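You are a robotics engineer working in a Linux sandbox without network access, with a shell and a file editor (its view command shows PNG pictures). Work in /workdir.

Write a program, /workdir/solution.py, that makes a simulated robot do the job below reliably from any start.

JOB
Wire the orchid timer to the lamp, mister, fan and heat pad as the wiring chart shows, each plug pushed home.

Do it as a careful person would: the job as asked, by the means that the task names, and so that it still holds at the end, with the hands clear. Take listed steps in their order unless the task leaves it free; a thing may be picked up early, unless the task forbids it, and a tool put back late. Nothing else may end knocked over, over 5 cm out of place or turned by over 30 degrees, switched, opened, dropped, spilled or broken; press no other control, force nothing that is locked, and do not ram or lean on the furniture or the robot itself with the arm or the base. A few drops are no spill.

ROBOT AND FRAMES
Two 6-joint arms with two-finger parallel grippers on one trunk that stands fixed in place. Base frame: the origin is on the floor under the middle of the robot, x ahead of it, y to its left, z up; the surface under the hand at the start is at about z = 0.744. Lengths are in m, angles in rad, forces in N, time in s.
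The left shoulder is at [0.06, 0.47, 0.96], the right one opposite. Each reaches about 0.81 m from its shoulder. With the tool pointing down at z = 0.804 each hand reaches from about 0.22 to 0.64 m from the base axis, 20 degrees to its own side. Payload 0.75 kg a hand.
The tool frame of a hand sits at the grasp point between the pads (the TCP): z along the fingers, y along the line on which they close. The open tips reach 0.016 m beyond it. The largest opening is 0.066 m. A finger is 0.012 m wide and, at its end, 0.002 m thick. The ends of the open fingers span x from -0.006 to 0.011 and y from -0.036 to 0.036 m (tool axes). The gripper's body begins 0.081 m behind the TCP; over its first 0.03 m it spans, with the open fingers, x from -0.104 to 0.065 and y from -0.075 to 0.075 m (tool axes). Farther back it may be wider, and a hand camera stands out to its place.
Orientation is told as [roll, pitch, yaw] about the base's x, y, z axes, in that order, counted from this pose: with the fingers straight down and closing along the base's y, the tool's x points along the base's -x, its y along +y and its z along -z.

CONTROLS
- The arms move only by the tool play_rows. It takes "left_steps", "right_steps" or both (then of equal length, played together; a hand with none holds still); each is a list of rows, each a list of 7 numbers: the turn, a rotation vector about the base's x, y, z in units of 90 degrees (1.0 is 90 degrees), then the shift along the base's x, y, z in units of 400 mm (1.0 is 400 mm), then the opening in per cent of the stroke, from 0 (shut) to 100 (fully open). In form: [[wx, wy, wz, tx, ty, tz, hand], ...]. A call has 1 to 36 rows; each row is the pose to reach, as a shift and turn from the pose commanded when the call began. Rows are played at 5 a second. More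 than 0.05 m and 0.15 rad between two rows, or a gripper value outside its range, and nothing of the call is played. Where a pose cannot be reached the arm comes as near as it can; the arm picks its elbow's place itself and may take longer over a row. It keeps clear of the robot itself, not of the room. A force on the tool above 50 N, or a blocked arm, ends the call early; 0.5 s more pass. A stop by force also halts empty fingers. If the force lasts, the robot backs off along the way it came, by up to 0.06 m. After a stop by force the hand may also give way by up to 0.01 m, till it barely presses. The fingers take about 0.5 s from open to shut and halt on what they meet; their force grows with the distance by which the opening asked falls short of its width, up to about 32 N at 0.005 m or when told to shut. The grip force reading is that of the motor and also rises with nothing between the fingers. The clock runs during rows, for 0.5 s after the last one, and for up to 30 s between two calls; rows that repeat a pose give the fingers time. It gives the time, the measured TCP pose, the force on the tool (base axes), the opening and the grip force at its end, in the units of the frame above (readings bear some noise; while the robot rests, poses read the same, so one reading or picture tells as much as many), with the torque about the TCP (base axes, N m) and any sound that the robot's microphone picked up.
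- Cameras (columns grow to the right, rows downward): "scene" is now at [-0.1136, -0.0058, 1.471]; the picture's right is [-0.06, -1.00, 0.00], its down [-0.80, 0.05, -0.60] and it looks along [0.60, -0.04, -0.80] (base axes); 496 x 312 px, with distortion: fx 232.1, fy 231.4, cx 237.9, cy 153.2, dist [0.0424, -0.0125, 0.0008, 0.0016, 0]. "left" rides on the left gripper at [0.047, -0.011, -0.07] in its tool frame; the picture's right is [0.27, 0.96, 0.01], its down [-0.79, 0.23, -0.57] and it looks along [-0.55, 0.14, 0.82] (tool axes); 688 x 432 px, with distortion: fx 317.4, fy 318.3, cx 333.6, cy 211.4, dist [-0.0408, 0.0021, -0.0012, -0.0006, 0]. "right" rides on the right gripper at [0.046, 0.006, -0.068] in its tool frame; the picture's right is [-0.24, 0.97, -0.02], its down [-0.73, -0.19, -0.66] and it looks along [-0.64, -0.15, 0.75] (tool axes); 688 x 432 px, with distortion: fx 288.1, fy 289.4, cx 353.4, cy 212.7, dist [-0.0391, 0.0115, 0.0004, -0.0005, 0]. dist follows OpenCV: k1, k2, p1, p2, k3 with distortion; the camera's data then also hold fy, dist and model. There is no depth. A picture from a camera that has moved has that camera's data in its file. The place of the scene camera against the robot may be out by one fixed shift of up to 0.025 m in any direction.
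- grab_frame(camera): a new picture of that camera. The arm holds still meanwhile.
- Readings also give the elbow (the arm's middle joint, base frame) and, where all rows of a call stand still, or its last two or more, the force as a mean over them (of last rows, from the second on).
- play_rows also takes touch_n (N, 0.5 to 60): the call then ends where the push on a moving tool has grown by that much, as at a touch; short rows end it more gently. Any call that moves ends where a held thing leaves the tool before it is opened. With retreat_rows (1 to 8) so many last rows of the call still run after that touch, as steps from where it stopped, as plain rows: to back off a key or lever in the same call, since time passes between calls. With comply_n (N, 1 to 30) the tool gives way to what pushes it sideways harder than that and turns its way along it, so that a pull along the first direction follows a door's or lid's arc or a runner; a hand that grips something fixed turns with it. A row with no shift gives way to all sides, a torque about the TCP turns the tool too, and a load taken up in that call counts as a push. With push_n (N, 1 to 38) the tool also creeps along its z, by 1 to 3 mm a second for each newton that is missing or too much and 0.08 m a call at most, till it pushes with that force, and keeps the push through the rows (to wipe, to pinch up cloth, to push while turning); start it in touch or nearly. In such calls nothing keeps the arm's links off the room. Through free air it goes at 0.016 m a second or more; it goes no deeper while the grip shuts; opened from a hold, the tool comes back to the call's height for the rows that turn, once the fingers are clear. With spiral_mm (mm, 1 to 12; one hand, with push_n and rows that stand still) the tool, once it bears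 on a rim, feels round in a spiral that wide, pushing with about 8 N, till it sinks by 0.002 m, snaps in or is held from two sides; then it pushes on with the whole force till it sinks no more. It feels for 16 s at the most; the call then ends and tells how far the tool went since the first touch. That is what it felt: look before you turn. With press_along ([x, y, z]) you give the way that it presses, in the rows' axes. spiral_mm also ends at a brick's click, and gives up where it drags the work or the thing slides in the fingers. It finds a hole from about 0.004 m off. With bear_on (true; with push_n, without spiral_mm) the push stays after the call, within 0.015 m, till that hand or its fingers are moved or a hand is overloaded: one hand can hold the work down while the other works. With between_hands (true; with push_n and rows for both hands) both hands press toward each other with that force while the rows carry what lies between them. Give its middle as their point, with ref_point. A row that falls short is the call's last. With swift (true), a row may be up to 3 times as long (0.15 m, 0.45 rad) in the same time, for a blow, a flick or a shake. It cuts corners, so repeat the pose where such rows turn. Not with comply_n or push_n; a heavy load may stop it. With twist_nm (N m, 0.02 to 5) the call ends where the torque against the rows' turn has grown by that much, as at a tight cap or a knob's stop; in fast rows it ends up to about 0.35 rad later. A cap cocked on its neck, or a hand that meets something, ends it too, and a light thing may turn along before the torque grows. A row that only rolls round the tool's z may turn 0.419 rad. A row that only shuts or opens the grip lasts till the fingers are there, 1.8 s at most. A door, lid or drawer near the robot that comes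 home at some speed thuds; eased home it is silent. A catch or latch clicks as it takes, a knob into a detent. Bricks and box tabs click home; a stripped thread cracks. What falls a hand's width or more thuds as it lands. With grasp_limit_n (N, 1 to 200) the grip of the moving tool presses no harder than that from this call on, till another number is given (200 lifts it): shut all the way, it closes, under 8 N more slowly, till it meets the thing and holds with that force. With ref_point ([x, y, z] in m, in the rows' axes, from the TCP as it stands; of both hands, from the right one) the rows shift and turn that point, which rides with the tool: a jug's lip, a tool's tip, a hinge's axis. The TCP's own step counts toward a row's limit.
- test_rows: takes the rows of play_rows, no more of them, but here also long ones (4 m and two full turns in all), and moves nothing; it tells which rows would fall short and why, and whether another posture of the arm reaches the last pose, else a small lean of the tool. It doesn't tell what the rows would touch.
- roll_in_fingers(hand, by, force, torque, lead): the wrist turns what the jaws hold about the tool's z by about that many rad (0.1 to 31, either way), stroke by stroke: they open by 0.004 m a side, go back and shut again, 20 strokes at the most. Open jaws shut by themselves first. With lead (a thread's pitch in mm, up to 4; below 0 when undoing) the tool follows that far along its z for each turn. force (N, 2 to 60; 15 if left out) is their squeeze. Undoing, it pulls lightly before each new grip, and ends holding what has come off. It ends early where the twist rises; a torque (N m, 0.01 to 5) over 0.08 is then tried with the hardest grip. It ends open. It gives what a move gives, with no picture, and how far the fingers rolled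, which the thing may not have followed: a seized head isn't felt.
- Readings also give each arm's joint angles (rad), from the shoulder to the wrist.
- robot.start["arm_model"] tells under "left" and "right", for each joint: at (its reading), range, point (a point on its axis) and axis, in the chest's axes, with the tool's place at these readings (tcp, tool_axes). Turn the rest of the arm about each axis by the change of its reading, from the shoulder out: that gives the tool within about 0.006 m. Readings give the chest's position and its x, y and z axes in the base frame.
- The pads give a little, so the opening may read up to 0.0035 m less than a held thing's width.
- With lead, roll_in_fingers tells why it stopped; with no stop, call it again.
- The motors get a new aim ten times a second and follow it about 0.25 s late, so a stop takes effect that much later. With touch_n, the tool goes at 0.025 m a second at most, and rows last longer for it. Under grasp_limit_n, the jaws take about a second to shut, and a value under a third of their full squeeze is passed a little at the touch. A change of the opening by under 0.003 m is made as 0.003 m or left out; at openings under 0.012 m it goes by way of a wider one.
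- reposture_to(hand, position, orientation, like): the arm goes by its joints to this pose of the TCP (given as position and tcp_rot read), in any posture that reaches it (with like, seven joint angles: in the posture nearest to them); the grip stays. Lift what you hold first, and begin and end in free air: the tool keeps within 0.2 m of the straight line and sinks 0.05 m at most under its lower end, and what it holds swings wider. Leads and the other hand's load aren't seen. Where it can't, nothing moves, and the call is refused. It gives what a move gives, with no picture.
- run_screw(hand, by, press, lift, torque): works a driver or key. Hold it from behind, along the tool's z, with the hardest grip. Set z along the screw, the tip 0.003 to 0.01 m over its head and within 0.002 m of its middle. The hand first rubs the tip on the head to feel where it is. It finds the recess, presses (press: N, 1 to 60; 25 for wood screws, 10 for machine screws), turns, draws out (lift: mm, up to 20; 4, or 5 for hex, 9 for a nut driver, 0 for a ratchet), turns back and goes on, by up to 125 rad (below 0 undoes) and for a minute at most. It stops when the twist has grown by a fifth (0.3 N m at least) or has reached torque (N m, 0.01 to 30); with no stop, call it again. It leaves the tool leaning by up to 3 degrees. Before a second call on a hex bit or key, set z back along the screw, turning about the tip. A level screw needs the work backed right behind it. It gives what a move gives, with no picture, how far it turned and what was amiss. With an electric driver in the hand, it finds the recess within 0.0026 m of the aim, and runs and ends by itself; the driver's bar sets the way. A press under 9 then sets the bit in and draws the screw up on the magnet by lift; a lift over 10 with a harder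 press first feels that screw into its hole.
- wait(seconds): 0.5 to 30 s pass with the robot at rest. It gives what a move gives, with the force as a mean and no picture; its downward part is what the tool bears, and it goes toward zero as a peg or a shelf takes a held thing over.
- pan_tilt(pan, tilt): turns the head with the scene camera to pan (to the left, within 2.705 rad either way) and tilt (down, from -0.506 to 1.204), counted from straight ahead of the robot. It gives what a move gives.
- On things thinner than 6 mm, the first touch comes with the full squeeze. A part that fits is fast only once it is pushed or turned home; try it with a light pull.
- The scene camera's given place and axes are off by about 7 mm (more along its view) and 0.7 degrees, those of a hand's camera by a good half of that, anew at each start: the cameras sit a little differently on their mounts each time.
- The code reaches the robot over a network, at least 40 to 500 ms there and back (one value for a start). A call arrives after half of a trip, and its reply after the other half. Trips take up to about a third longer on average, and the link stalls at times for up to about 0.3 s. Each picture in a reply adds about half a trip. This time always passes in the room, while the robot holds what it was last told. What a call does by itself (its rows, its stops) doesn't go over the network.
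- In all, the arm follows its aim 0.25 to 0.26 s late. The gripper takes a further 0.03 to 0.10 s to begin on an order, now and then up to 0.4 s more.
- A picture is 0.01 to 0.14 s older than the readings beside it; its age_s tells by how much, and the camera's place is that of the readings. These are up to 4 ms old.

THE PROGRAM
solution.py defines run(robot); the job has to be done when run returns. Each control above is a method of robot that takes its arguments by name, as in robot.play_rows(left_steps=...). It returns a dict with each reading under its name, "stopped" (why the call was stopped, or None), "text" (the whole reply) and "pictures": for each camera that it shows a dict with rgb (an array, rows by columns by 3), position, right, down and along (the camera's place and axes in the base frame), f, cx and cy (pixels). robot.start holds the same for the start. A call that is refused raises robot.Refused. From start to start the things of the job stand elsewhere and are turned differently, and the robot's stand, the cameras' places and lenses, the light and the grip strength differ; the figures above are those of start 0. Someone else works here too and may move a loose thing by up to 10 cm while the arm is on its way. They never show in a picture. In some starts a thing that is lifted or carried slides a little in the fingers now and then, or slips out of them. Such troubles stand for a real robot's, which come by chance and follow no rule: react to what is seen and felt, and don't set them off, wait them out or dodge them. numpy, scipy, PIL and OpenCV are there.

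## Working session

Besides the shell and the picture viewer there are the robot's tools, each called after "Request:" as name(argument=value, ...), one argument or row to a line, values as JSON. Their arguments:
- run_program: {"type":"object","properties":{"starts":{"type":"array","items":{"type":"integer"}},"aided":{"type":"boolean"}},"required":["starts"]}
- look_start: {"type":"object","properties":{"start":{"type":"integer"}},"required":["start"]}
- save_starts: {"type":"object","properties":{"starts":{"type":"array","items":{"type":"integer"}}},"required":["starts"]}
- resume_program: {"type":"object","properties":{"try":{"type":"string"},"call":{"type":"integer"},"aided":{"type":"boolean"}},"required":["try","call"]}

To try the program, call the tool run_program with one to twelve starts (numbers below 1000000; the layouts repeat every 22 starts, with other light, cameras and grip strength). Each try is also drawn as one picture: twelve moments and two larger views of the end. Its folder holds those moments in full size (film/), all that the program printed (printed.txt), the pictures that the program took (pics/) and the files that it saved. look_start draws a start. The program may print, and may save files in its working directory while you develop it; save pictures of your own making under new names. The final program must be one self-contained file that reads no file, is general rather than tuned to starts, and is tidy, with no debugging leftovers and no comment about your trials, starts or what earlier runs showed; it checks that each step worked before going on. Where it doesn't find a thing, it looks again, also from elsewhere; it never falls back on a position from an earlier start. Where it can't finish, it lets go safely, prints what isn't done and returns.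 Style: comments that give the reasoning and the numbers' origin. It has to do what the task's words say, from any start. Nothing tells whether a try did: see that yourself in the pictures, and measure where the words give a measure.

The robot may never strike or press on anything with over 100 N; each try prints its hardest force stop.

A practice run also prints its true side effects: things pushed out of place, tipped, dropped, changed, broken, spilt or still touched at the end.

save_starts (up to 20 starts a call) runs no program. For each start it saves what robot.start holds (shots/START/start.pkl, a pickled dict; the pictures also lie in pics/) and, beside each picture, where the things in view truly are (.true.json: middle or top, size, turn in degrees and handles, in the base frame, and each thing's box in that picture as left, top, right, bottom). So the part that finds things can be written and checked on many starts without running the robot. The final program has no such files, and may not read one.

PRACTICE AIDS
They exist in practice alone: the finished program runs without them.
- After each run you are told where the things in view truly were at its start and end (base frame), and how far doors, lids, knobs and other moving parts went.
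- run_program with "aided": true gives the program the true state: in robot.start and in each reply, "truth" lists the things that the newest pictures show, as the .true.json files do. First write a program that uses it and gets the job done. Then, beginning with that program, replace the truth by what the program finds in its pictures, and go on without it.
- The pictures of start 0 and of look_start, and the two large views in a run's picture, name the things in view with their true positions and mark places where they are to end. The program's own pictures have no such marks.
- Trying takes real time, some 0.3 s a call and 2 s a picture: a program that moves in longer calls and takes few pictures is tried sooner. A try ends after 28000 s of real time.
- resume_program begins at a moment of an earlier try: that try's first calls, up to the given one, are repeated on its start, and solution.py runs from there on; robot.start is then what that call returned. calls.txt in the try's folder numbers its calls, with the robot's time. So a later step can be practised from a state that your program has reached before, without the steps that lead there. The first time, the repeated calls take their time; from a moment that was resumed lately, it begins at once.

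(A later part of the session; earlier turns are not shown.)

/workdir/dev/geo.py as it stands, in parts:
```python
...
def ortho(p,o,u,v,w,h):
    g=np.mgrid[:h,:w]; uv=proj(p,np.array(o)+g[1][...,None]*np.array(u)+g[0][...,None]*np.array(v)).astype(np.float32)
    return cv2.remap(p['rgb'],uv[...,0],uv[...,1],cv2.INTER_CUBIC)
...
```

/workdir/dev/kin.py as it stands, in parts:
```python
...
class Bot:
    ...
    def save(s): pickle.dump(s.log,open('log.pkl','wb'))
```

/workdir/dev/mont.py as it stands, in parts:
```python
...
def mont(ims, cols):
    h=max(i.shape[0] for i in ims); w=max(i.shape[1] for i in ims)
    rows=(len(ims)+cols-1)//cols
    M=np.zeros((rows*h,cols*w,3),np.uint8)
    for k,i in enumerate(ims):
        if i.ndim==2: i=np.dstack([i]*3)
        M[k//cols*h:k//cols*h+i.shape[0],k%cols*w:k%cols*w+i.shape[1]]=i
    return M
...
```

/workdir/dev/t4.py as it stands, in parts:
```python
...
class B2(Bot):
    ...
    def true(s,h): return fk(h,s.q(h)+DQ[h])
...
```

```bash
cd /workdir && grep -v "  move" runs/008_start0/printed.txt | tail -42 | cut -c1-220; ls runs/008_start0/pics | grep png | tr '\n' ' '
```

```text
214 ['stops so far: 2']
216 ['stops so far: 2']
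grip 0.0122 31.8
217 ['stops so far: 2']
218 ['stops so far: 2']
219 ['stops so far: 2']
220 ['stops so far: 2']
222 ['stops so far: 2']
223 ['stops so far: 2']
224 ['stops so far: 2']
225 ['stops so far: 2']
226 ['stops so far: 2']
{'name': 'barrel plug', 'centre': [0.518, 0.188, 0.78], 'size': [0.013, 0.013, 0.046], 'yaw': 84.0, 'tilt': 89, 'foot_top_z': [0.772, 0.788]} [0.5222 0.6466 1.5735 0.126  0.564  0.4894]
227 ['stops so far: 2']
push 0 [-2.4 -0.2 -0.7] [-9.  4.  1.] [0. 0.] [ -3.  17.  -9. -19.  -1.  17.] [[0.519, 0.188, 0.78], 84.0, 89]
228 ['stops so far: 2']
push 0 [-1.7 -0.1 -0.6] [-10.   5.   1.] [0. 0.] [ -3.  19. -11. -17.   1.  13.] [[0.519, 0.188, 0.78], 84.0, 89]
229 ['stops so far: 2']
push 1 [ 0.7  1.2 -0.3] [-8.  3.  1.] [0.  0.3] [ -2.  15.  -6. -19.  -7.  11.] [[0.522, 0.189, 0.78], 84.0, 89]
230 ['stops so far: 2']
push 2 [ 3.3  0.2 -0. ] [-11.   4.   2.] [-0.3  0.4] [ -0.  14.  -8. -21.  -8.  20.] [[0.524, 0.188, 0.78], 84.0, 89]
231 ['stops so far: 2']
push 4 [ 3.8 -0.2 -0.4] [-26.   9.   4.] [-0.4  0.4] [-12.  14. -13. -14. -14.   8.] [[0.525, 0.188, 0.78], 84.0, 89]
232 ['stops so far: 2']
push 6 [ 3.8 -0.3 -0.3] [-19.   5.   2.] [-0.3  0.6] [-23.   8. -17.  -7. -20.  -7.] [[0.525, 0.187, 0.78], 84.0, 89]
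233 ['stops so far: 2']
push 8 [ 3.8 -0.3 -0.3] [-29.   8.   1.] [-0.2  0.8] [-29.   7. -19. -12. -21.  -3.] [[0.525, 0.187, 0.78], 84.0, 89]
234 ['stops so far: 2']
push 10 [ 4.2 -0.8 -0.4] [-31.   9.   0.] [-0.1  0.9] [-34.   8. -23. -19. -23.   5.] [[0.525, 0.187, 0.78], 84.0, 89]
235 ['stops so far: 2']
push 12 [ 4.2 -0.7 -0.4] [-37.   8.   1.] [0.1 1.2] [-41.   6. -28. -23. -24.   5.] [[0.525, 0.187, 0.78], 84.0, 89]
236 ['stops so far: 2']
push 14 [ 4.4 -0.3 -0.5] [-36.   9.   2.] [0.3 1.4] [-49.   6. -31. -18. -26.  -3.] [[0.525, 0.187, 0.78], 84.0, 89]
237 ['stops so far: 2']
push 17 [ 4.6 -0.3 -0.5] [-44.  11.   2.] [0.4 1.6] [-58.   7. -36. -18. -29.   1.] [[0.525, 0.187, 0.78], 84.0, 89]
238 ['stops so far: 3, the hardest at 50 N', 'stopped in row 2 (left hand): the force on the tool passed its limit at 50 N (the readings are from after the stop); the commanded pose is now the measured one']
push 20 [ 4.  -1.3 -0.4] [-12.   5.   5.] [0.5 1.8] [0. 0. 0. 0. 0. 0.] [[0.524, 0.186, 0.781], 85.0, 89]
240 ['stops so far: 3, the hardest at 50 N']
241 ['stops so far: 3, the hardest at 50 N']
242 ['stops so far: 3, the hardest at 50 N']
{'name': 'barrel plug', 'centre': [0.525, 0.186, 0.778], 'size': [0.013, 0.013, 0.046], 'yaw': 85.0, 'tilt': 94, 'foot_top_z': [0.769, 0.788]}
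244 ['stops so far: 3, the hardest at 50 N']
000_left.png 000_right.png 000_scene.png 006_scene.png 016_right.png 024_right.png 049_right.png 054_right.png 056_scene.png 066_right.png 073_right.png 098_right.png 103_right.png 106_scene.png 115_right.png 122_right.png 146_right.png 151_right.png 153_scene.png 162_right.png 169_right.png 191_right.png 195_right.png 198_scene.png 207_left.png 213_left.png 234_left.png 238_left.png 241_scene.png 249_left.png 256_left.png 275_left.png 280_left.png 
```

View /workdir/runs/008_start0/film.png

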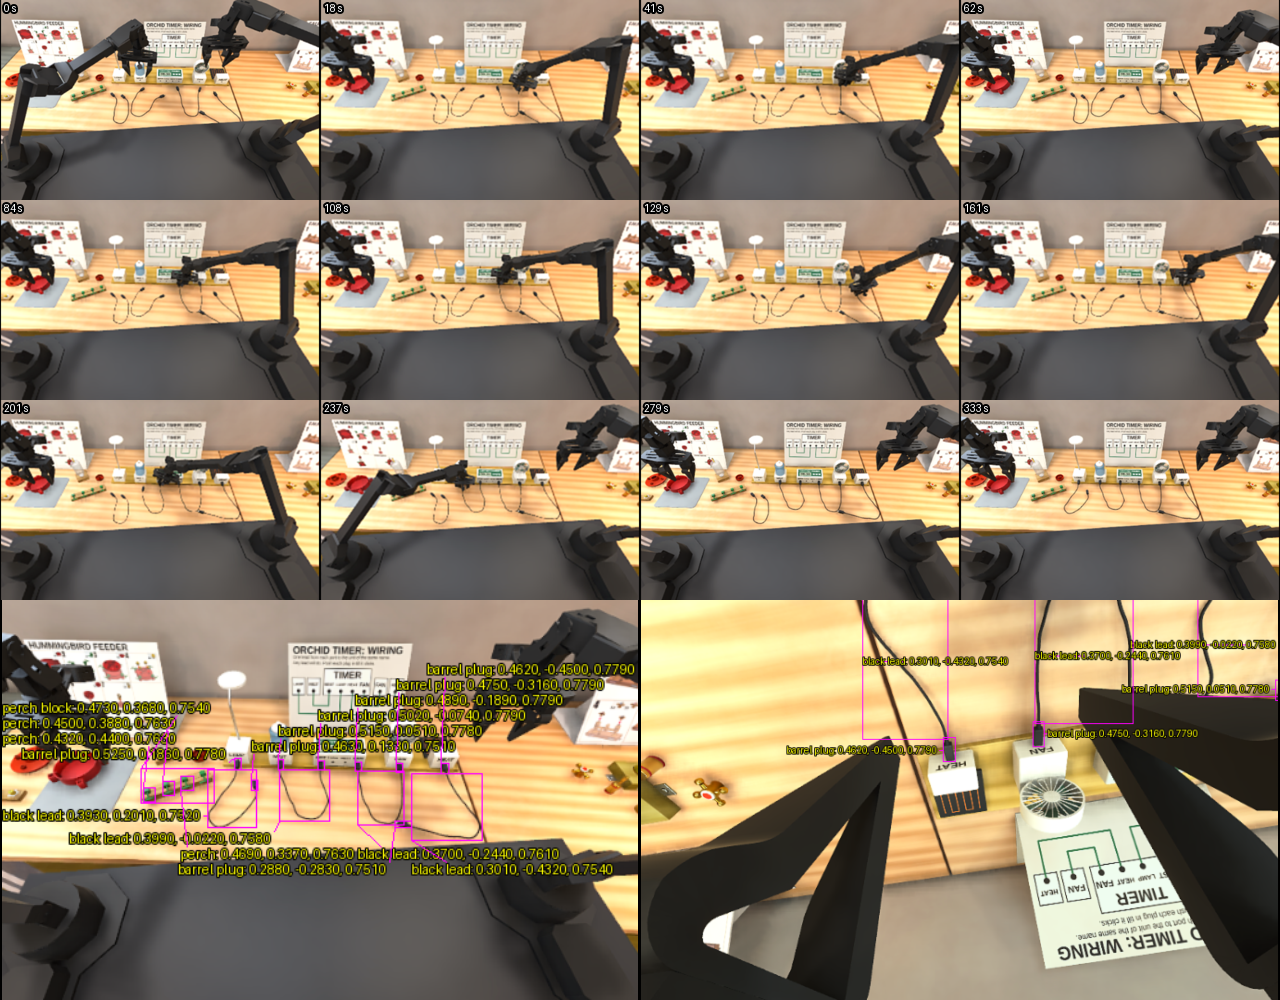

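```bash
cd /workdir && grep -E "^push|snap|stopped|^\{|grip" runs/008_start0/printed.txt | cut -c1-170 | head -100 | tail -62; cat dev/mont.py; python3 -c "
import sys; sys.path.insert(0,'dev')
import cv2,numpy as np
I=[cv2.imread('runs/008_start0/pics/%s_left.png'%n) for n in ('256','275','280','213','234','238')]
cv2.imwrite('view/a.png',np.vstack([np.hstack(I[:3]),np.hstack(I[3:])]))"
```

```text
grip 0.0122 31.7
{'name': 'barrel plug', 'centre': [0.451, -0.449, 0.778], 'size': [0.013, 0.013, 0.046], 'yaw': 83.0, 'tilt': 89, 'foot_top_z': [0.771, 0.785]} [ 0.0825  0.3815  2.0695 -
push 0 [-2.2 -0.4  1.4] [-0.  0. -6.] [0. 0.] [ -2. -28. -16.  -5.  -0.   3.] [[0.453, -0.449, 0.781], 83.0, 90]
push 0 [-1.2 -0.5 -1.1] [-9.  0.  2.] [0. 0.] [ -5.  -3. -14.   7.   1. -10.] [[0.454, -0.449, 0.779], 83.0, 89]
push 1 [-1.  -0.5 -0.8] [-10.  -1.  -0.] [0.1 0.5] [ -4. -13. -15.  -6.  -6.   5.] [[0.454, -0.449, 0.779], 83.0, 89]
push 2 [-0.7 -0.6 -0.5] [-6. -1. -2.] [0.3 0.9] [ -2. -19. -18.  -2. -11.  -3.] [[0.454, -0.45, 0.779], 83.0, 89]
push 4 [ 0.2 -0.3  0.2] [-14.  -2.  -2.] [0.5 1.2] [ -4. -12. -19.  -5. -17.   3.] [[0.455, -0.449, 0.78], 83.0, 89]
push 6 [ 1.2  0.2 -0.2] [-18.  -3.   3.] [0.6 1.1] [ -5.  -7. -22.  -7. -19.   1.] [[0.456, -0.449, 0.779], 83.0, 89]
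push 8 [ 1.6  0.1 -0.3] [-20.  -2.   3.] [0.5 1.2] [ -7.  -8. -30. -13. -17.   8.] [[0.456, -0.449, 0.779], 83.0, 89]
push 10 [ 1.9  0.1 -0.3] [-20.  -2.   5.] [0.5 1.3] [-10.  -8. -33.  -1. -20.  -6.] [[0.457, -0.449, 0.779], 83.0, 89]
push 12 [ 2.4 -0.1 -0.3] [-23.  -1.   7.] [0.5 1.5] [-14. -10. -37.  -2. -21.  -4.] [[0.457, -0.449, 0.779], 83.0, 90]
push 14 [ 3.  -0.1 -0.5] [-27.  -2.   4.] [0.5 1.7] [-16. -12. -39.   0. -24.  -7.] [[0.458, -0.449, 0.779], 83.0, 89]
push 17 [ 4.4  0.2 -0. ] [-26.  -2.  -2.] [0.5 1.9] [-19. -18. -42.   0. -32. -10.] [[0.459, -0.449, 0.779], 83.0, 89]
118 ['heard: snap']
push 20 [ 7.  -0.  -0.2] [-27.  -2.  -2.] [0.5 1.9] [-21. -18. -46.   1. -29. -11.] [[0.462, -0.45, 0.779], 83.0, 90]
push 23 [ 7.3 -0.3 -0.4] [-35.  -2.   1.] [0.5 2. ] [-21. -17. -56.  -9. -35.   4.] [[0.462, -0.45, 0.779], 84.0, 90]
push 26 [ 7.5 -0.3 -0.5] [-37.  -2.   3.] [0.6 2.2] [-20. -20. -60. -11. -46.   6.] [[0.462, -0.45, 0.779], 84.0, 90]
push 29 [ 7.5 -0.3 -0.5] [-43.  -3.  -2.] [0.6 2.4] [-21. -27. -65. -17. -52.  12.] [[0.462, -0.45, 0.779], 84.0, 90]
{'name': 'barrel plug', 'centre': [0.462, -0.45, 0.779], 'size': [0.013, 0.013, 0.046], 'yaw': 84.0, 'tilt': 90, 'foot_top_z': [0.772, 0.786]}
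grip 0.0122 32.2
{'name': 'barrel plug', 'centre': [0.489, -0.073, 0.78], 'size': [0.013, 0.013, 0.046], 'yaw': 83.0, 'tilt': 90, 'foot_top_z': [0.771, 0.788]} [0.7449 0.7603 1.3957 0.017
push 0 [-2.8  0.4 -1.5] [-6. -5.  4.] [0. 0.] [ -5.  -7. -14.  -2.   1.   1.] [[0.489, -0.073, 0.779], 84.0, 90]
push 0 [-0.8  1.2  0.6] [ 2.  3. -2.] [0. 0.] [ -4. -31.  -9.  -2.  -0.  -1.] [[0.491, -0.072, 0.781], 83.0, 90]
push 1 [ 1.5 -1.  -1.6] [-8. -8.  2.] [-0.3 -0.3] [ -8.  -7. -14.  -7.   3.   9.] [[0.493, -0.074, 0.779], 84.0, 90]
push 2 [ 2.2 -0.3 -1.7] [-11.  -9.   3.] [-0.   0.5] [-13. -11. -13.  -7.  -6.   6.] [[0.494, -0.074, 0.779], 84.0, 90]
push 4 [ 3.4  0.1 -1.3] [ 0.  7. -6.] [0.1 1.4] [-26. -41. -14.  -4.  -5.  -4.] [[0.495, -0.073, 0.779], 83.0, 90]
push 6 [ 3.6 -0.  -0.9] [-11.  -7.  -5.] [0. 2.] [-37. -27. -24.  -8.  -7.  -3.] [[0.495, -0.074, 0.779], 84.0, 90]
push 8 [ 3.9 -0.2 -0.9] [-17.  -9.  -4.] [0.  2.5] [-48. -24. -27. -12. -12.  -1.] [[0.496, -0.074, 0.779], 83.0, 90]
push 10 [ 4.  -0.  -0.5] [-18. -11.  -3.] [0.1 2.9] [-60. -23. -26. -11. -19.  -6.] [[0.496, -0.074, 0.78], 83.0, 89]
push 12 [ 4.1  0.  -0.5] [-15.  -4.  -6.] [0.1 3.2] [-69. -30. -21. -19. -25.  -1.] [[0.496, -0.074, 0.78], 83.0, 89]
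push 14 [ 4.8 -0.  -0.8] [-10.   3.  -6.] [0.1 3.4] [-78. -36. -20. -25. -20.   4.] [[0.497, -0.074, 0.78], 83.0, 89]
push 17 [ 5.2 -0.1 -0.7] [-23.  -8.  -6.] [0.1 3.8] [-96. -28. -38. -23. -20.  -3.] [[0.497, -0.074, 0.78], 83.0, 89]
push 20 [ 6.8 -0.1 -0.8] [-27.  -9.  -3.] [0.2 4.2] [-112.  -24.  -38.  -25.  -21.   -2.] [[0.498, -0.074, 0.779], 83.0, 89]
160 ['heard: snap']
push 23 [ 9.9  0.1 -0.7] [-29. -10.  -4.] [0.2 4.6] [-127.  -28.  -36.  -23.  -23.    2.] [[0.502, -0.075, 0.779], 84.0, 89]
161 ['stops so far: 1', 'stopped in row 2 (right hand): the arm was blocked; the commanded pose is now the measured one']
push 26 [10.1 -0.  -0.9] [-0. -2.  2.] [0.2 4.9] [0. 0. 0. 0. 0. 0.] [[0.502, -0.075, 0.779], 84.0, 89]
{'name': 'barrel plug', 'centre': [0.502, -0.075, 0.779], 'size': [0.013, 0.013, 0.046], 'yaw': 84.0, 'tilt': 89, 'foot_top_z': [0.771, 0.788]}
grip 0.0122 31.8
{'name': 'barrel plug', 'centre': [0.502, 0.054, 0.78], 'size': [0.013, 0.013, 0.046], 'yaw': 83.0, 'tilt': 90, 'foot_top_z': [0.771, 0.789]} [0.6945 0.7972 1.2896 0.2564
push 0 [-1.9  1.3 -1.4] [-10.   6.   2.] [0. 0.] [ -0.  -1. -24. -11.   9.  10.] [[0.504, 0.055, 0.779], 84.0, 90]
push 0 [-0.9  0.8 -1.1] [-10.   7.   2.] [0. 0.] [ -0.  -0. -25.  -7.  12.   2.] [[0.505, 0.055, 0.779], 84.0, 90]
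push 1 [1.1 1.3 0.1] [-10.   6.   2.] [-0.2  0.5] [ -3.  -2. -22.  -7.   3.   3.] [[0.507, 0.055, 0.781], 84.0, 90]
push 2 [ 2.   0.8 -0.2] [-12.   6.   3.] [-0.6  0.5] [ -4.  -1. -26. -12.   2.  11.] [[0.508, 0.055, 0.78], 83.0, 90]
push 4 [ 3.3 -0.3 -0.6] [-16.   9.   2.] [-0.8  0.6] [-14.  -6. -25. -10.  -1.   7.] [[0.509, 0.053, 0.78], 83.0, 90]
push 6 [ 3.5 -0.5 -0.6] [-14.   6.   2.] [-0.7  0.9] [-28.  -7. -27.  -7.  -7.   1.] [[0.509, 0.053, 0.78], 84.0, 90]
push 8 [ 3.6 -0.4 -0.7] [-10.   2.  -3.] [-0.6  1.2] [-37. -22. -25. -11. -14.   1.] [[0.509, 0.053, 0.78], 84.0, 90]
push 10 [ 3.9 -0.2 -0.7] [-14.   2.  -2.] [-0.5  1.5] [-46. -24. -29. -16. -15.   5.] [[0.509, 0.053, 0.78], 84.0, 90]
push 12 [ 3.9 -0.2 -0.6] [-24.   8.  -2.] [-0.4  1.9] [-55. -17. -40. -20. -14.   6.] [[0.509, 0.053, 0.78], 84.0, 90]
push 14 [ 6.3 -0.1 -0.3] [-26.   9.  -1.] [-0.4  2.2] [-64. -14. -38. -17. -12.   7.] [[0.511, 0.053, 0.78], 84.0, 88]
push 17 [ 7.  -0.1 -0.6] [-29.  10.   0.] [-0.3  2.3] [-79. -15. -43. -18. -19.   3.] [[0.512, 0.053, 0.78], 84.0, 88]
197 ['heard: snap', 'stops so far: 1']
push 20 [10.   0.2 -0.7] [-28.   7.  -2.] [-0.3  2.7] [-91. -20. -43. -19. -19.  -1.] [[0.515, 0.052, 0.78], 84.0, 88]
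push 23 [10.8  0.3 -0.7] [-37.  11.  -0.] [-0.4  3. ] [-107.  -18.  -52.  -16.  -25.    1.] [[0.516, 0.052, 0.78], 84.0, 88]
push 26 [10.9  0.3 -0.8] [-43.  13.  -0.] [-0.5  3.3] [-120.  -21.  -54.  -21.  -35.    2.] [[0.516, 0.052, 0.78], 84.0, 88]
push 29 [12.9  1.  -0.5] [-37.   7.  -3.] [-0.6  3.7] [-131.  -30.  -55.  -21.  -41.   -6.] [[0.516, 0.052, 0.78], 84.0, 88]
202 ['stops so far: 2', 'stopped in row 6 (left hand): the arm was blocked; the commanded pose is now the measured one']
{'name': 'barrel plug', 'centre': [0.515, 0.051, 0.778], 'size': [0.013, 0.013, 0.046], 'yaw': 86.0, 'tilt': 93, 'foot_top_z': [0.769, 0.788]}
grip 0.0122 31.8
{'name': 'barrel plug', 'centre': [0.518, 0.188, 0.78], 'size': [0.013, 0.013, 0.046], 'yaw': 84.0, 'tilt': 89, 'foot_top_z': [0.772, 0.788]} [0.5222 0.6466 1.5735 0.126 
push 0 [-2.4 -0.2 -0.7] [-9.  4.  1.] [0. 0.] [ -3.  17.  -9. -19.  -1.  17.] [[0.519, 0.188, 0.78], 84.0, 89]
push 0 [-1.7 -0.1 -0.6] [-10.   5.   1.] [0. 0.] [ -3.  19. -11. -17.   1.  13.] [[0.519, 0.188, 0.78], 84.0, 89]
import pickle, numpy as np, cv2, sys
def mont(ims, cols):
    h=max(i.shape[0] for i in ims); w=max(i.shape[1] for i in ims)
    rows=(len(ims)+cols-1)//cols
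    M=np.zeros((rows*h,cols*w,3),np.uint8)
    for k,i in enumerate(ims):
        if i.ndim==2: i=np.dstack([i]*3)
        M[k//cols*h:k//cols*h+i.shape[0],k%cols*w:k%cols*w+i.shape[1]]=i
    return M
def save(n,im): cv2.imwrite(n,im[...,::-1] if im.ndim==3 else im)
if __name__=='__main__':
    D=[pickle.load(open(f'shots/{s}/start.pkl','rb')) for s in range(20)]
    save('view/scenes_a.jpg',mont([d['pictures']['scene']['rgb'] for d in D[:12]],3))
    save('view/left_a.jpg',mont([d['pictures'][c]['rgb'][::-1,::-1] for d in D[:3] for c in('left','right')],2))
    for s,d in enumerate(D):
        print(s,[(c,p['rgb'].shape[:2],p['f'],p['cx'],p['cy']) for c,p in d['pictures'].items()], d['pictures']['scene']['position'], d['head pan, tilt'])
```

View /workdir/view/a.png

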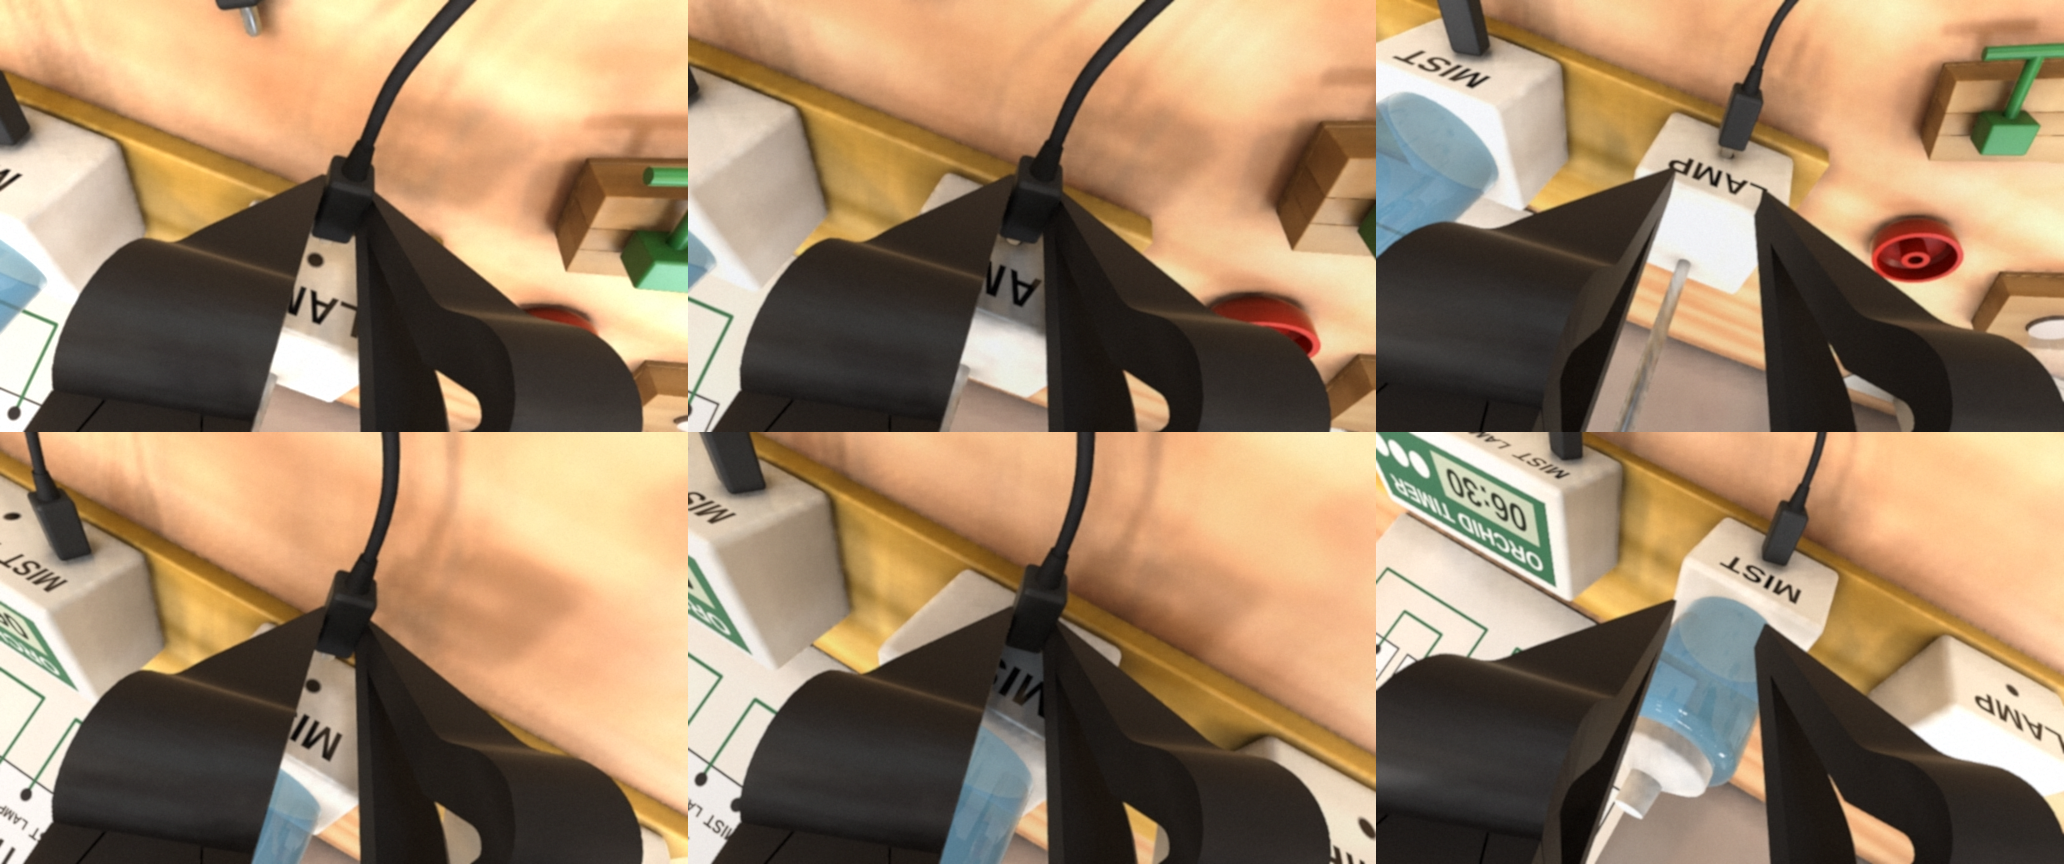

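```bash
cd /workdir && df -h . | tail -1 && du -sh runs shots
python3 - <<'E'
import json,glob,os,numpy as np
for s in [0,22,44,1,23,45,2,3]:
    f=glob.glob(f'shots/{s}/pics/*scene.true.json')[0]; T=json.load(open(f))
    T=T if isinstance(T,list) else T.get('things',T)
    if s==0: print(sorted(set(t['name'] for t in T)))
    print(s,[(t['name'][:12],t.get('centre',t.get('top')),t.get('size'),t.get('yaw')) for t in T if any(k in t['name'] for k in('timer','board','chart'))],[ (t['centre'][:2],t['size'][2]) for t in T if 'plug' in t['name']][:3])
E
cat runs/008_start0/pics/016_right.json; head -5 runs/008_start0/calls.txt | cut -c1-200
```

```text
/dev/vda        252G  1.8G   80G   3% /
336M	runs
129M	shots
['barrel plug', 'black lead', 'perch', 'perch block']
0 [] [([0.449, 0.222], 0.046), ([0.431, 0.158], 0.046), ([0.478, 0.04], 0.046)]
22 [] [([0.449, 0.222], 0.046), ([0.422, 0.157], 0.046), ([0.477, 0.04], 0.046)]
44 [('wiring chart', [0.768, -0.185, 0.867], [0.389, 0.179, 0.246], -96.0)] [([0.449, 0.222], 0.046), ([0.428, 0.157], 0.046), ([0.477, 0.04], 0.046)]
1 [] [([0.379, 0.254], 0.044), ([0.436, 0.185], 0.044), ([0.448, 0.222], 0.044)]
23 [] [([0.379, 0.254], 0.044), ([0.435, 0.184], 0.044), ([0.448, 0.221], 0.044)]
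45 [] [([0.379, 0.254], 0.044), ([0.436, 0.185], 0.044), ([0.448, 0.222], 0.044)]
2 [] [([0.266, 0.235], 0.046), ([0.394, 0.226], 0.046), ([0.365, 0.0], 0.046)]
3 [] [([0.37, 0.556], 0.047), ([0.447, 0.453], 0.047), ([0.399, 0.279], 0.047)]
{"position": [0.3944, -0.28, 0.8147], "right": [0.6346, 0.7696, 0.0692], "down": [0.3838, -0.3917, 0.8362], "along": [0.6707, -0.5041, -0.5441], "f": 288.1, "cx": 353.4, "cy": 212.7, "fy": 289.4, "dist": [-0.0391, 0.0115, 0.0004, -0.0005, 0], "model": "radial", "age_s": 0.043}1 3.5 s play_rows
2 4.4 s reposture_to
3 6.4 s play_rows
4 7.3 s reposture_to
5 7.5 s grab_frame
```

```bash
cd /workdir && python3 - <<'E'
import sys; sys.path.insert(0,'dev')
from geo import *
D=[pickle.load(open(f'shots/{s}/start.pkl','rb')) for s in range(20)]
save('view/a.png',mont([cv2.resize(d['pictures'][c]['rgb'],None,fx=.4,fy=.4,interpolation=cv2.INTER_AREA) for d in D[:15] for c in('left','right')],6))
E
```

```text
(no output)
```

View /workdir/view/a.png

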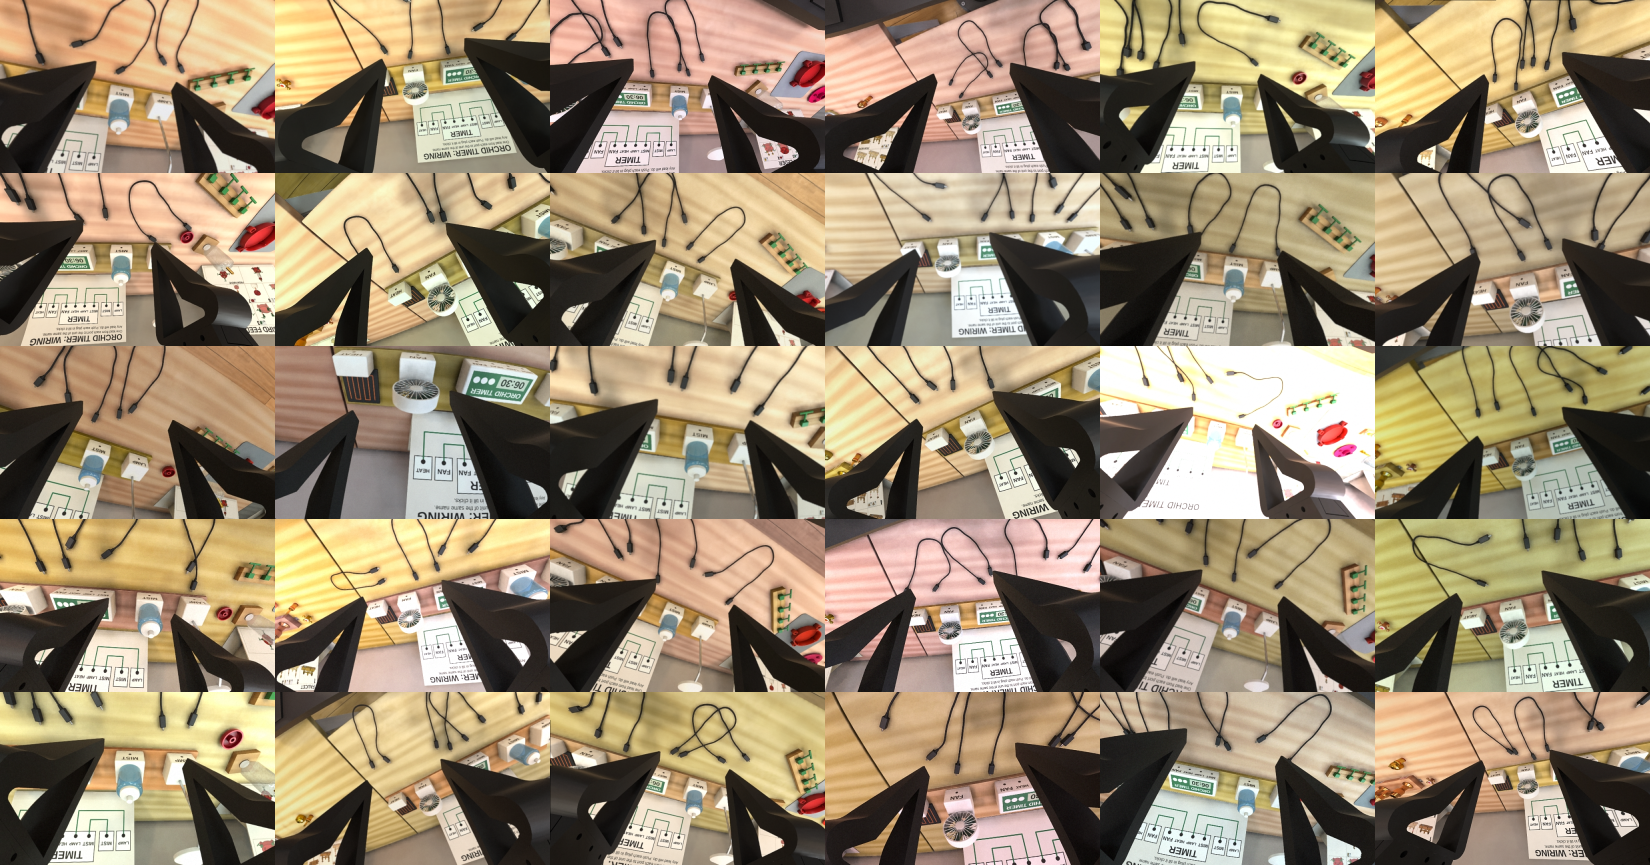

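```bash
cd /workdir && python3 - <<'E'
import sys,os; sys.path.insert(0,'dev')
from geo import *
S=sorted(map(int,os.listdir('shots')))
D=[pickle.load(open(f'shots/{s}/start.pkl','rb')) for s in S[:24]]
save('view/a.png',mont([ortho(d['pictures']['scene'],[.78,.6,.80],[0,-.003,0],[-.003,0,0],400,150) for d in D],4))
print([(s,d['pictures']['scene']['position'],round(d['pictures']['scene']['f'])) for s,d in zip(S,D[:8])])
E
```

```text
[(0, array([-0.1136, -0.0058,  1.471 ]), 232), (1, array([-0.1151, -0.0199,  1.4717]), 226), (2, array([-0.1161,  0.0106,  1.4688]), 258), (3, array([-0.111 ,  0.0376,  1.4832]), 225), (4, array([-0.1203, -0.0197,  1.4661]), 247), (5, array([-0.1117,  0.026 ,  1.4772]), 204), (6, array([-0.1257, -0.0124,  1.4599]), 214), (7, array([-0.1149, -0.0163,  1.471 ]), 222)]
```

View /workdir/view/a.png

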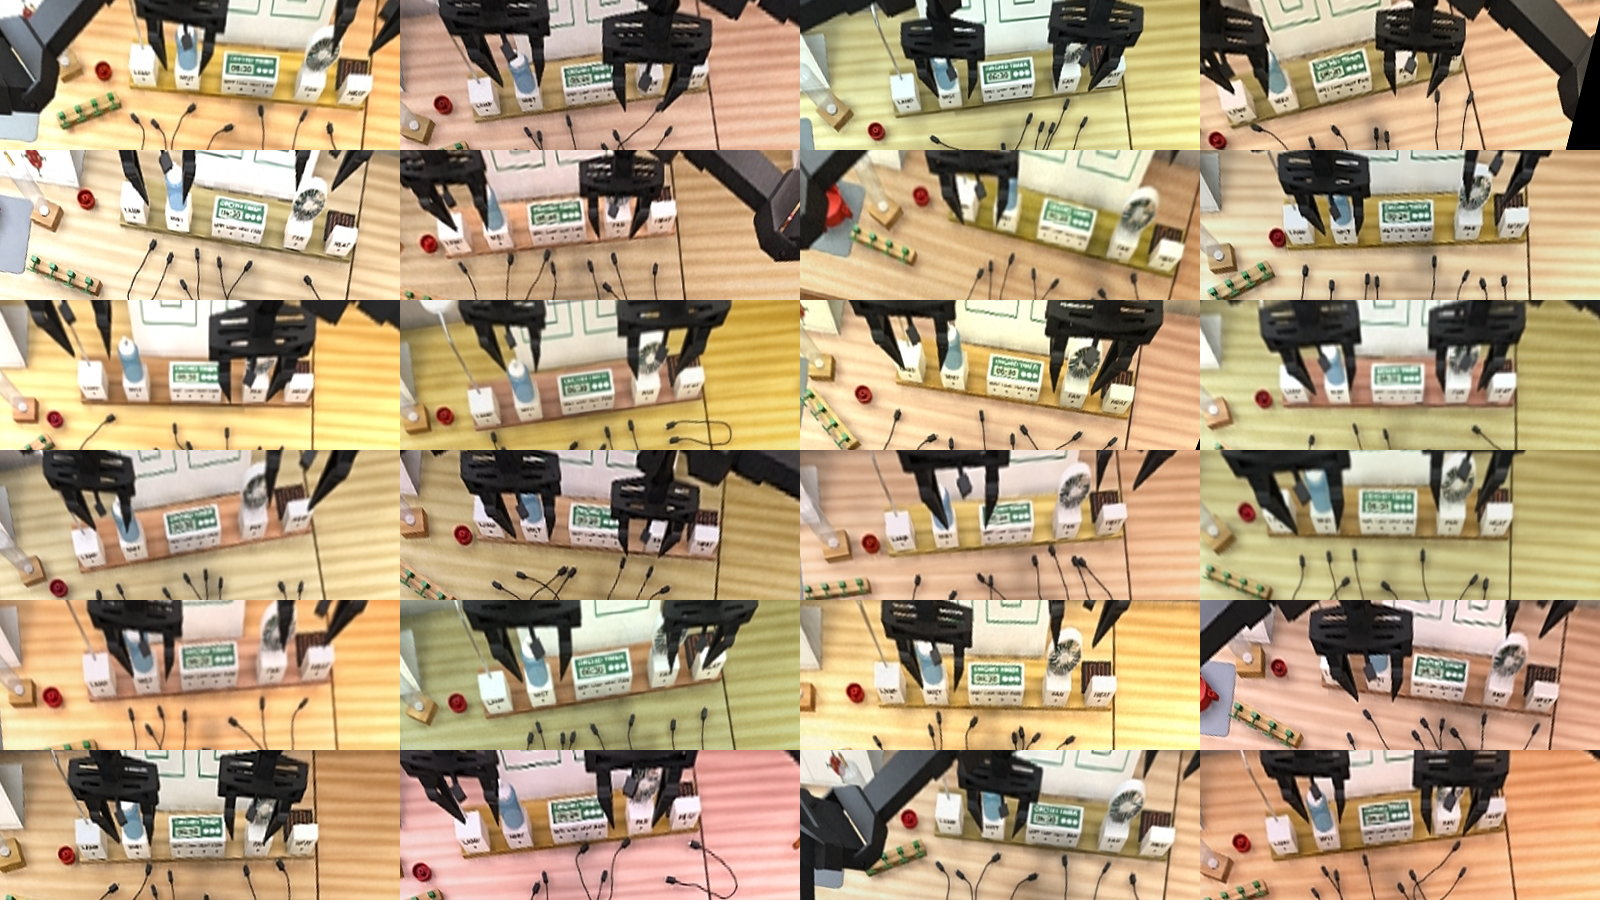

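```bash
cd /workdir && mkdir -p src && cat > src/a_base.py <<'E'
"""Wires the orchid timer to its four units, as the wiring chart shows.

Lengths are in m, angles in rad and forces in N. The sizes of the board, the
plugs and the fingers are nominal ones, measured in calibrated pictures; where
things are is always taken from the cameras.
"""
import itertools

import cv2
import numpy as np
from scipy import ndimage, optimize, sparse
from scipy.sparse import csgraph
from scipy.spatial import cKDTree
from scipy.spatial.transform import Rotation

DEG = np.pi / 180
UP = np.array([0.0, 0.0, 1.0])


class Trouble(Exception):
    """A step that could not be done; the text says why."""


# ---------------------------------------------------------------- geometry

TOOL_DOWN = np.diag([-1.0, 1.0, -1.0])  # the tool's axes at roll = pitch = yaw = 0


def rot_x(angle):
    c, s = np.cos(angle), np.sin(angle)
    return np.array([[1, 0, 0], [0, c, -s], [0, s, c]])


def rot_y(angle):
    c, s = np.cos(angle), np.sin(angle)
    return np.array([[c, 0, s], [0, 1, 0], [-s, 0, c]])


def rot_z(angle):
    c, s = np.cos(angle), np.sin(angle)
    return np.array([[c, -s, 0], [s, c, 0], [0, 0, 1]])


def wrap(angle):
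    return (angle + np.pi) % (2 * np.pi) - np.pi


def length(vectors):
    return np.linalg.norm(vectors, axis=-1)


def grid(*axes):
    """Every combination of the given values, one to a row."""
    return np.stack(np.meshgrid(*axes, indexing="ij"), -1).reshape(-1, len(axes))


def hand_axes(heading, tilt=0.0, lean=0.0):
    """Tool axes with the fingers closing across the heading. With tilt the
    fingers point forward, with lean the wrist stands to their left."""
    return rot_z(heading) @ rot_x(-lean) @ rot_y(-tilt) @ TOOL_DOWN


class Picture:
    """An image together with the place and the lens of its camera."""

    def __init__(self, data):
        self.rgb = np.ascontiguousarray(data["rgb"], np.uint8)
        # The brightest channel: low for black things, but not for coloured ones.
        self.value = self.rgb.max(2).astype(np.float32)
        self.position = np.array(data["position"], float)
        self.axes = np.array([data["right"], data["down"], data["along"]], float).T
        self.focal = np.array([data["f"], data.get("fy", data["f"])], float)
        self.centre = np.array([data["cx"], data["cy"]], float)
        self.dist = np.array(data.get("dist", np.zeros(5)), float)
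        self.size = np.array(self.value.shape[::-1])
        self.joints = None  # of the arm that carries the camera, as read

    def pixels(self, local):
        """Pixels of points in the camera's axes. Points behind the camera or
        far off its axis, where the lens model folds back, land outside."""
        flat = np.clip(local[..., :2] / np.maximum(local[..., 2:], 1e-4), -1.9, 1.9)
        x, y = flat[..., 0], flat[..., 1]
        k1, k2, p1, p2, _ = self.dist
        r2 = np.minimum(x * x + y * y, 3.5)
        radial = 1 + k1 * r2 + k2 * r2 * r2
        return self.centre + self.focal * np.stack(
            [x * radial + 2 * p1 * x * y + p2 * (r2 + 2 * x * x),
             y * radial + 2 * p2 * x * y + p1 * (r2 + 2 * y * y)], -1)

    def project(self, points):
        return self.pixels((points - self.position) @ self.axes)

    def inside(self, pixels, margin=0):
        return np.all((pixels >= margin) & (pixels <= self.size - 1 - margin), -1)


def sample(image, pixels):
    """Bilinear values of a one-channel image at (column, row) places."""
    return ndimage.map_coordinates(image, [pixels[..., 1], pixels[..., 0]], order=1, mode="nearest")


def blur(image, sigma):
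    return cv2.GaussianBlur(image.astype(np.float32), (0, 0), sigma)

E
cat > src/c_board.py <<'E'

# ---------------------------------------------------------------- the board

# The board's frame: the origin lies amid the timer's four ports, x runs into
# the ports, y to the left along their row, and z up.
PORTS = np.array([[0, y, 0] for y in (0.32, 0.185, 0.0576, 0.0192, -0.0192, -0.0576, -0.185, -0.32)])
TIMER_PORTS = (2, 3, 4, 5)
UNIT_PORTS = (0, 1, 6, 7)
PORT_HEIGHT = 0.036  # over the table
TABLE_GUESS = 0.74  # the task's figure, good to about a centimetre


class Board:
    """The pose of the board that carries the timer and the units."""

    def __init__(self, origin, heading):
        self.origin, self.heading = np.array(origin, float), heading
        self.axes = rot_z(heading)

    def to_base(self, points):
        return self.origin + np.asarray(points) @ self.axes.T

    def to_board(self, points):
        return (points - self.origin) @ self.axes


def find_board(picture):
    """The board's rough pose from the scene camera, or None. It is where five
    white housings stand on a coloured base with the green panel in the middle:
    white is richer in blue than any wood, and only the panel is more green than red."""
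    sides = np.r_[grid(PORTS[UNIT_PORTS, 1], [-0.025, -0.012, 0.012, 0.025]).sum(1), -0.07, -0.038, 0, 0.038, 0.07]
    white = grid([0], sides, [-0.010, 0.006])
    gaps = np.outer([-1, 1], [0.100, 0.115, 0.130, 0.240, 0.252, 0.265]).ravel()
    base = np.vstack([grid([-0.012], sides, [-0.022]), grid([0, 0.015], gaps, [-0.018])])
    panel = grid([0.02, 0.042, 0.064], np.linspace(-0.066, 0.066, 7), [0.031])
    red, green, blue = np.log(blur(picture.rgb, 0.8) + 10).transpose(2, 0, 1)

    def cues(shifts, heading):
        def mean(image, points):
            return sample(image, picture.project(shifts[:, None] + points @ rot_z(heading).T)).mean(1)
        return np.array([mean(blue, white) - mean(blue, base), mean(green - red, panel) - mean(green - red, white)])

    def best(shifts, headings):
        found = np.array([cues(shifts, heading) for heading in headings])
        score = np.prod(np.maximum(found, 0), 1)
        i, j = np.unravel_index(score.argmax(), score.shape)
        return shifts[j], headings[i], found[i, :, j]

    everywhere = grid(np.arange(0.38, 0.75, 0.012), np.arange(-0.3, 0.3, 0.012), [TABLE_GUESS + PORT_HEIGHT])
    origin, heading, _ = best(everywhere, np.arange(-30, 31, 2.5) * DEG)
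    near = np.arange(-0.012, 0.0121, 0.002)
    origin, heading, found = best(origin + grid(near, near, [0]), heading + np.arange(-2.5, 2.6, 0.5) * DEG)
    print(origin, heading / DEG, found)  #DEV
    return Board(origin, heading) if found.min() > 0.07 else None

E
cat > dev/build.py <<'E'
import sys,glob,re
def source(dev=True):
    s=''.join(open(f).read() for f in sorted(glob.glob('/workdir/src/*.py')))
    return s if dev else ''.join(l for l in s.splitlines(True) if not l.rstrip().endswith('#DEV'))
if __name__=='__main__':
    if sys.argv[1:]==['final']: s=source(False)
    else: s=source()+''.join(open(f).read() for f in sys.argv[1:])+open('/workdir/dev/hook.py').read()
    compile(s,'s','exec'); open('/workdir/solution.py','w').write(s); print(s.count('\n'),'lines')
E
cat > dev/hook.py <<'E'


_run=run
def run(robot):
    import pickle,traceback
    np.set_printoptions(suppress=True,linewidth=200,precision=4)
    def slim(r): return dict(r,pictures={c:{k:v for k,v in p.items() if k!='rgb'} for c,p in r['pictures'].items()})
    log=[('start',{},slim(robot.start))]
    class Rec:
        start=robot.start; Refused=robot.Refused
        def __getattr__(s,n):
            def f(**k):
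                try: r=getattr(robot,n)(**k)
                except robot.Refused as e: log.append((n,k,str(e))); raise
                log.append((n,k,slim(r))); LOG[:]=[len(log)-1]; return r
            return f
    try: _run(Rec())
    except Exception: traceback.print_exc(); print(traceback.format_exc())
    finally: pickle.dump(log,open('log.pkl','wb'))
LOG=[0]
E
cat > dev/lab.py <<'E'
import sys,os,glob,pickle,json,time; sys.path.insert(0,'/workdir/dev')
for _f in sorted(glob.glob('/workdir/src/*.py')): exec(compile(open(_f).read(),_f,'exec'))
from mont import mont,save
np.set_printoptions(suppress=True,linewidth=200,precision=4)
LOG=[0]
def loadlog(run,pics=True):
    L=pickle.load(open(run+'/log.pkl','rb')); F={c:sorted(glob.glob(f'{run}/pics/*_{c}.png'),key=lambda f:int(os.path.basename(f).split('_')[0])) for c in('left','right','scene')}
    for n,k,r in L:
        if isinstance(r,str): continue
        for c,p in r['pictures'].items():
            p['file']=F[c].pop(0)
            if pics: p['rgb0']=p.get('rgb'); p['rgb']=cv2.imread(p['file'])[...,::-1]
    return L
class End(BaseException): pass
class Replay:
    class Refused(Exception): pass
    def __init__(s,run,upto=None): s.L=loadlog(run); s.start=s.L[0][2]; s.i=0; s.upto=upto or len(s.L)
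    def __getattr__(s,n):
        def f(**k):
            s.i+=1; LOG[:]=[s.i]
            if s.i>=s.upto or s.L[s.i][0]!=n: raise End(s.i)
            r=s.L[s.i][2]
            if isinstance(r,str): raise s.Refused(r)
            return r
        return f
E
python3 - <<'E'
exec(open('dev/lab.py').read())
L=loadlog('runs/008_start0'); print(max(abs(p['rgb'].astype(int)-p['rgb0']).max() for n,k,r in L for p in r['pictures'].values()))
print(L[0][2]['arm_model']['left'])
ims=[]
for s in sorted(map(int,os.listdir('shots')))[:24]:
    d=pickle.load(open(f'shots/{s}/start.pkl','rb')); p=Picture(d['pictures']['scene']); t=time.time(); b=find_board(p)
    if b:
        im=cv2.resize(p.rgb,None,fx=2,fy=2); uv=p.project(b.to_base(PORTS))*2+.5
        for u in uv: cv2.circle(im,tuple(map(int,u)),2,(255,0,0),-1)
        c=uv.mean(0).astype(int); ims.append(im[c[1]-60:c[1]+60,max(0,c[0]-200):c[0]+200])
print(time.time()-t); save('view/a.png',mont(ims,4))
E
```

```text
0
{'at': [0.98122, 0.65345, 0.0, 0.7463, 0.00035, 1.76243, 0.97459], 'range': [[-3.05433, 3.05433], [-1.81514, 1.22173], [0.0, 0.0], [0.03491, 3.10669], [-3.05433, 3.05433], [-1.8326, 2.19911], [-3.05433, 3.05433]], 'point': [[0.06, 0.47, -0.048], [0.06, 0.47, 0.0], [0.06, 0.47, 0.0], [0.1877, 0.2791, 0.202], [0.2973, 0.1153, 0.236], [0.352, 0.0334, 0.253], [0.3508, 0.0351, 0.1483]], 'axis': [[0.0, 0.0, -1.0], [0.8312, 0.556, 0.0], [0.0, 0.0, 0.0], [0.8312, 0.556, 0.0], [-0.5479, 0.8191, -0.1702], [0.8312, 0.5559, -0.0004], [0.0118, -0.0169, 0.9998]], 'slides': [False, False, False, False, False, False, False], 'tcp': [0.3498, 0.0367, 0.0533], 'tool_axes': [[-0.9999, 0.0059, 0.0111], [0.0061, 0.9998, 0.0168], [-0.011, 0.0169, -0.9998]]}
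[ 0.538 -0.144  0.776] -5.5 [0.8479 0.2624]
[0.512 0.028 0.776] 7.499999999999999 [0.589  0.2339]
[ 0.522 -0.024  0.776] 6.999999999999999 [0.7474 0.2143]
[0.534 0.168 0.776] 13.5 [0.5193 0.242 ]
[ 0.552 -0.112  0.776] -9.0 [0.6916 0.1932]
[0.544 0.132 0.776] 6.499999999999999 [0.6027 0.2664]
[ 0.54  -0.192  0.776] -14.0 [0.9265 0.2269]
[ 0.548 -0.02   0.776] 2.0 [0.8546 0.2484]
[0.516 0.01  0.776] -0.4999999999999999 [0.7823 0.2364]
[0.484 0.04  0.776] 8.0 [0.6384 0.2552]
[ 0.528 -0.04   0.776] -8.499999999999998 [0.7282 0.2315]
[0.51  0.008 0.776] 0.5 [0.5738 0.2056]
[0.522 0.018 0.776] 10.0 [0.5053 0.2119]
[0.534 0.036 0.776] -5.0 [0.6769 0.2428]
[ 0.544 -0.022  0.776] 4.5 [0.5781 0.2101]
[0.574 0.042 0.776] -0.5 [0.6913 0.2334]
[ 0.56  -0.024  0.776] 4.5 [0.4478 0.2465]
[ 0.536 -0.004  0.776] 9.0 [0.7911 0.2656]
[0.51  0.016 0.776] -1.0 [0.7194 0.2744]
[ 0.528 -0.106  0.776] -7.499999999999999 [0.5884 0.2655]
[0.502 0.01  0.776] 1.0 [0.5622 0.2693]
[0.552 0.068 0.776] 6.499999999999999 [0.9267 0.2654]
[ 0.538 -0.158  0.776] -6.499999999999999 [0.7811 0.2301]
[0.548 0.038 0.776] 7.499999999999999 [0.9815 0.2009]
0.5405244827270508
```

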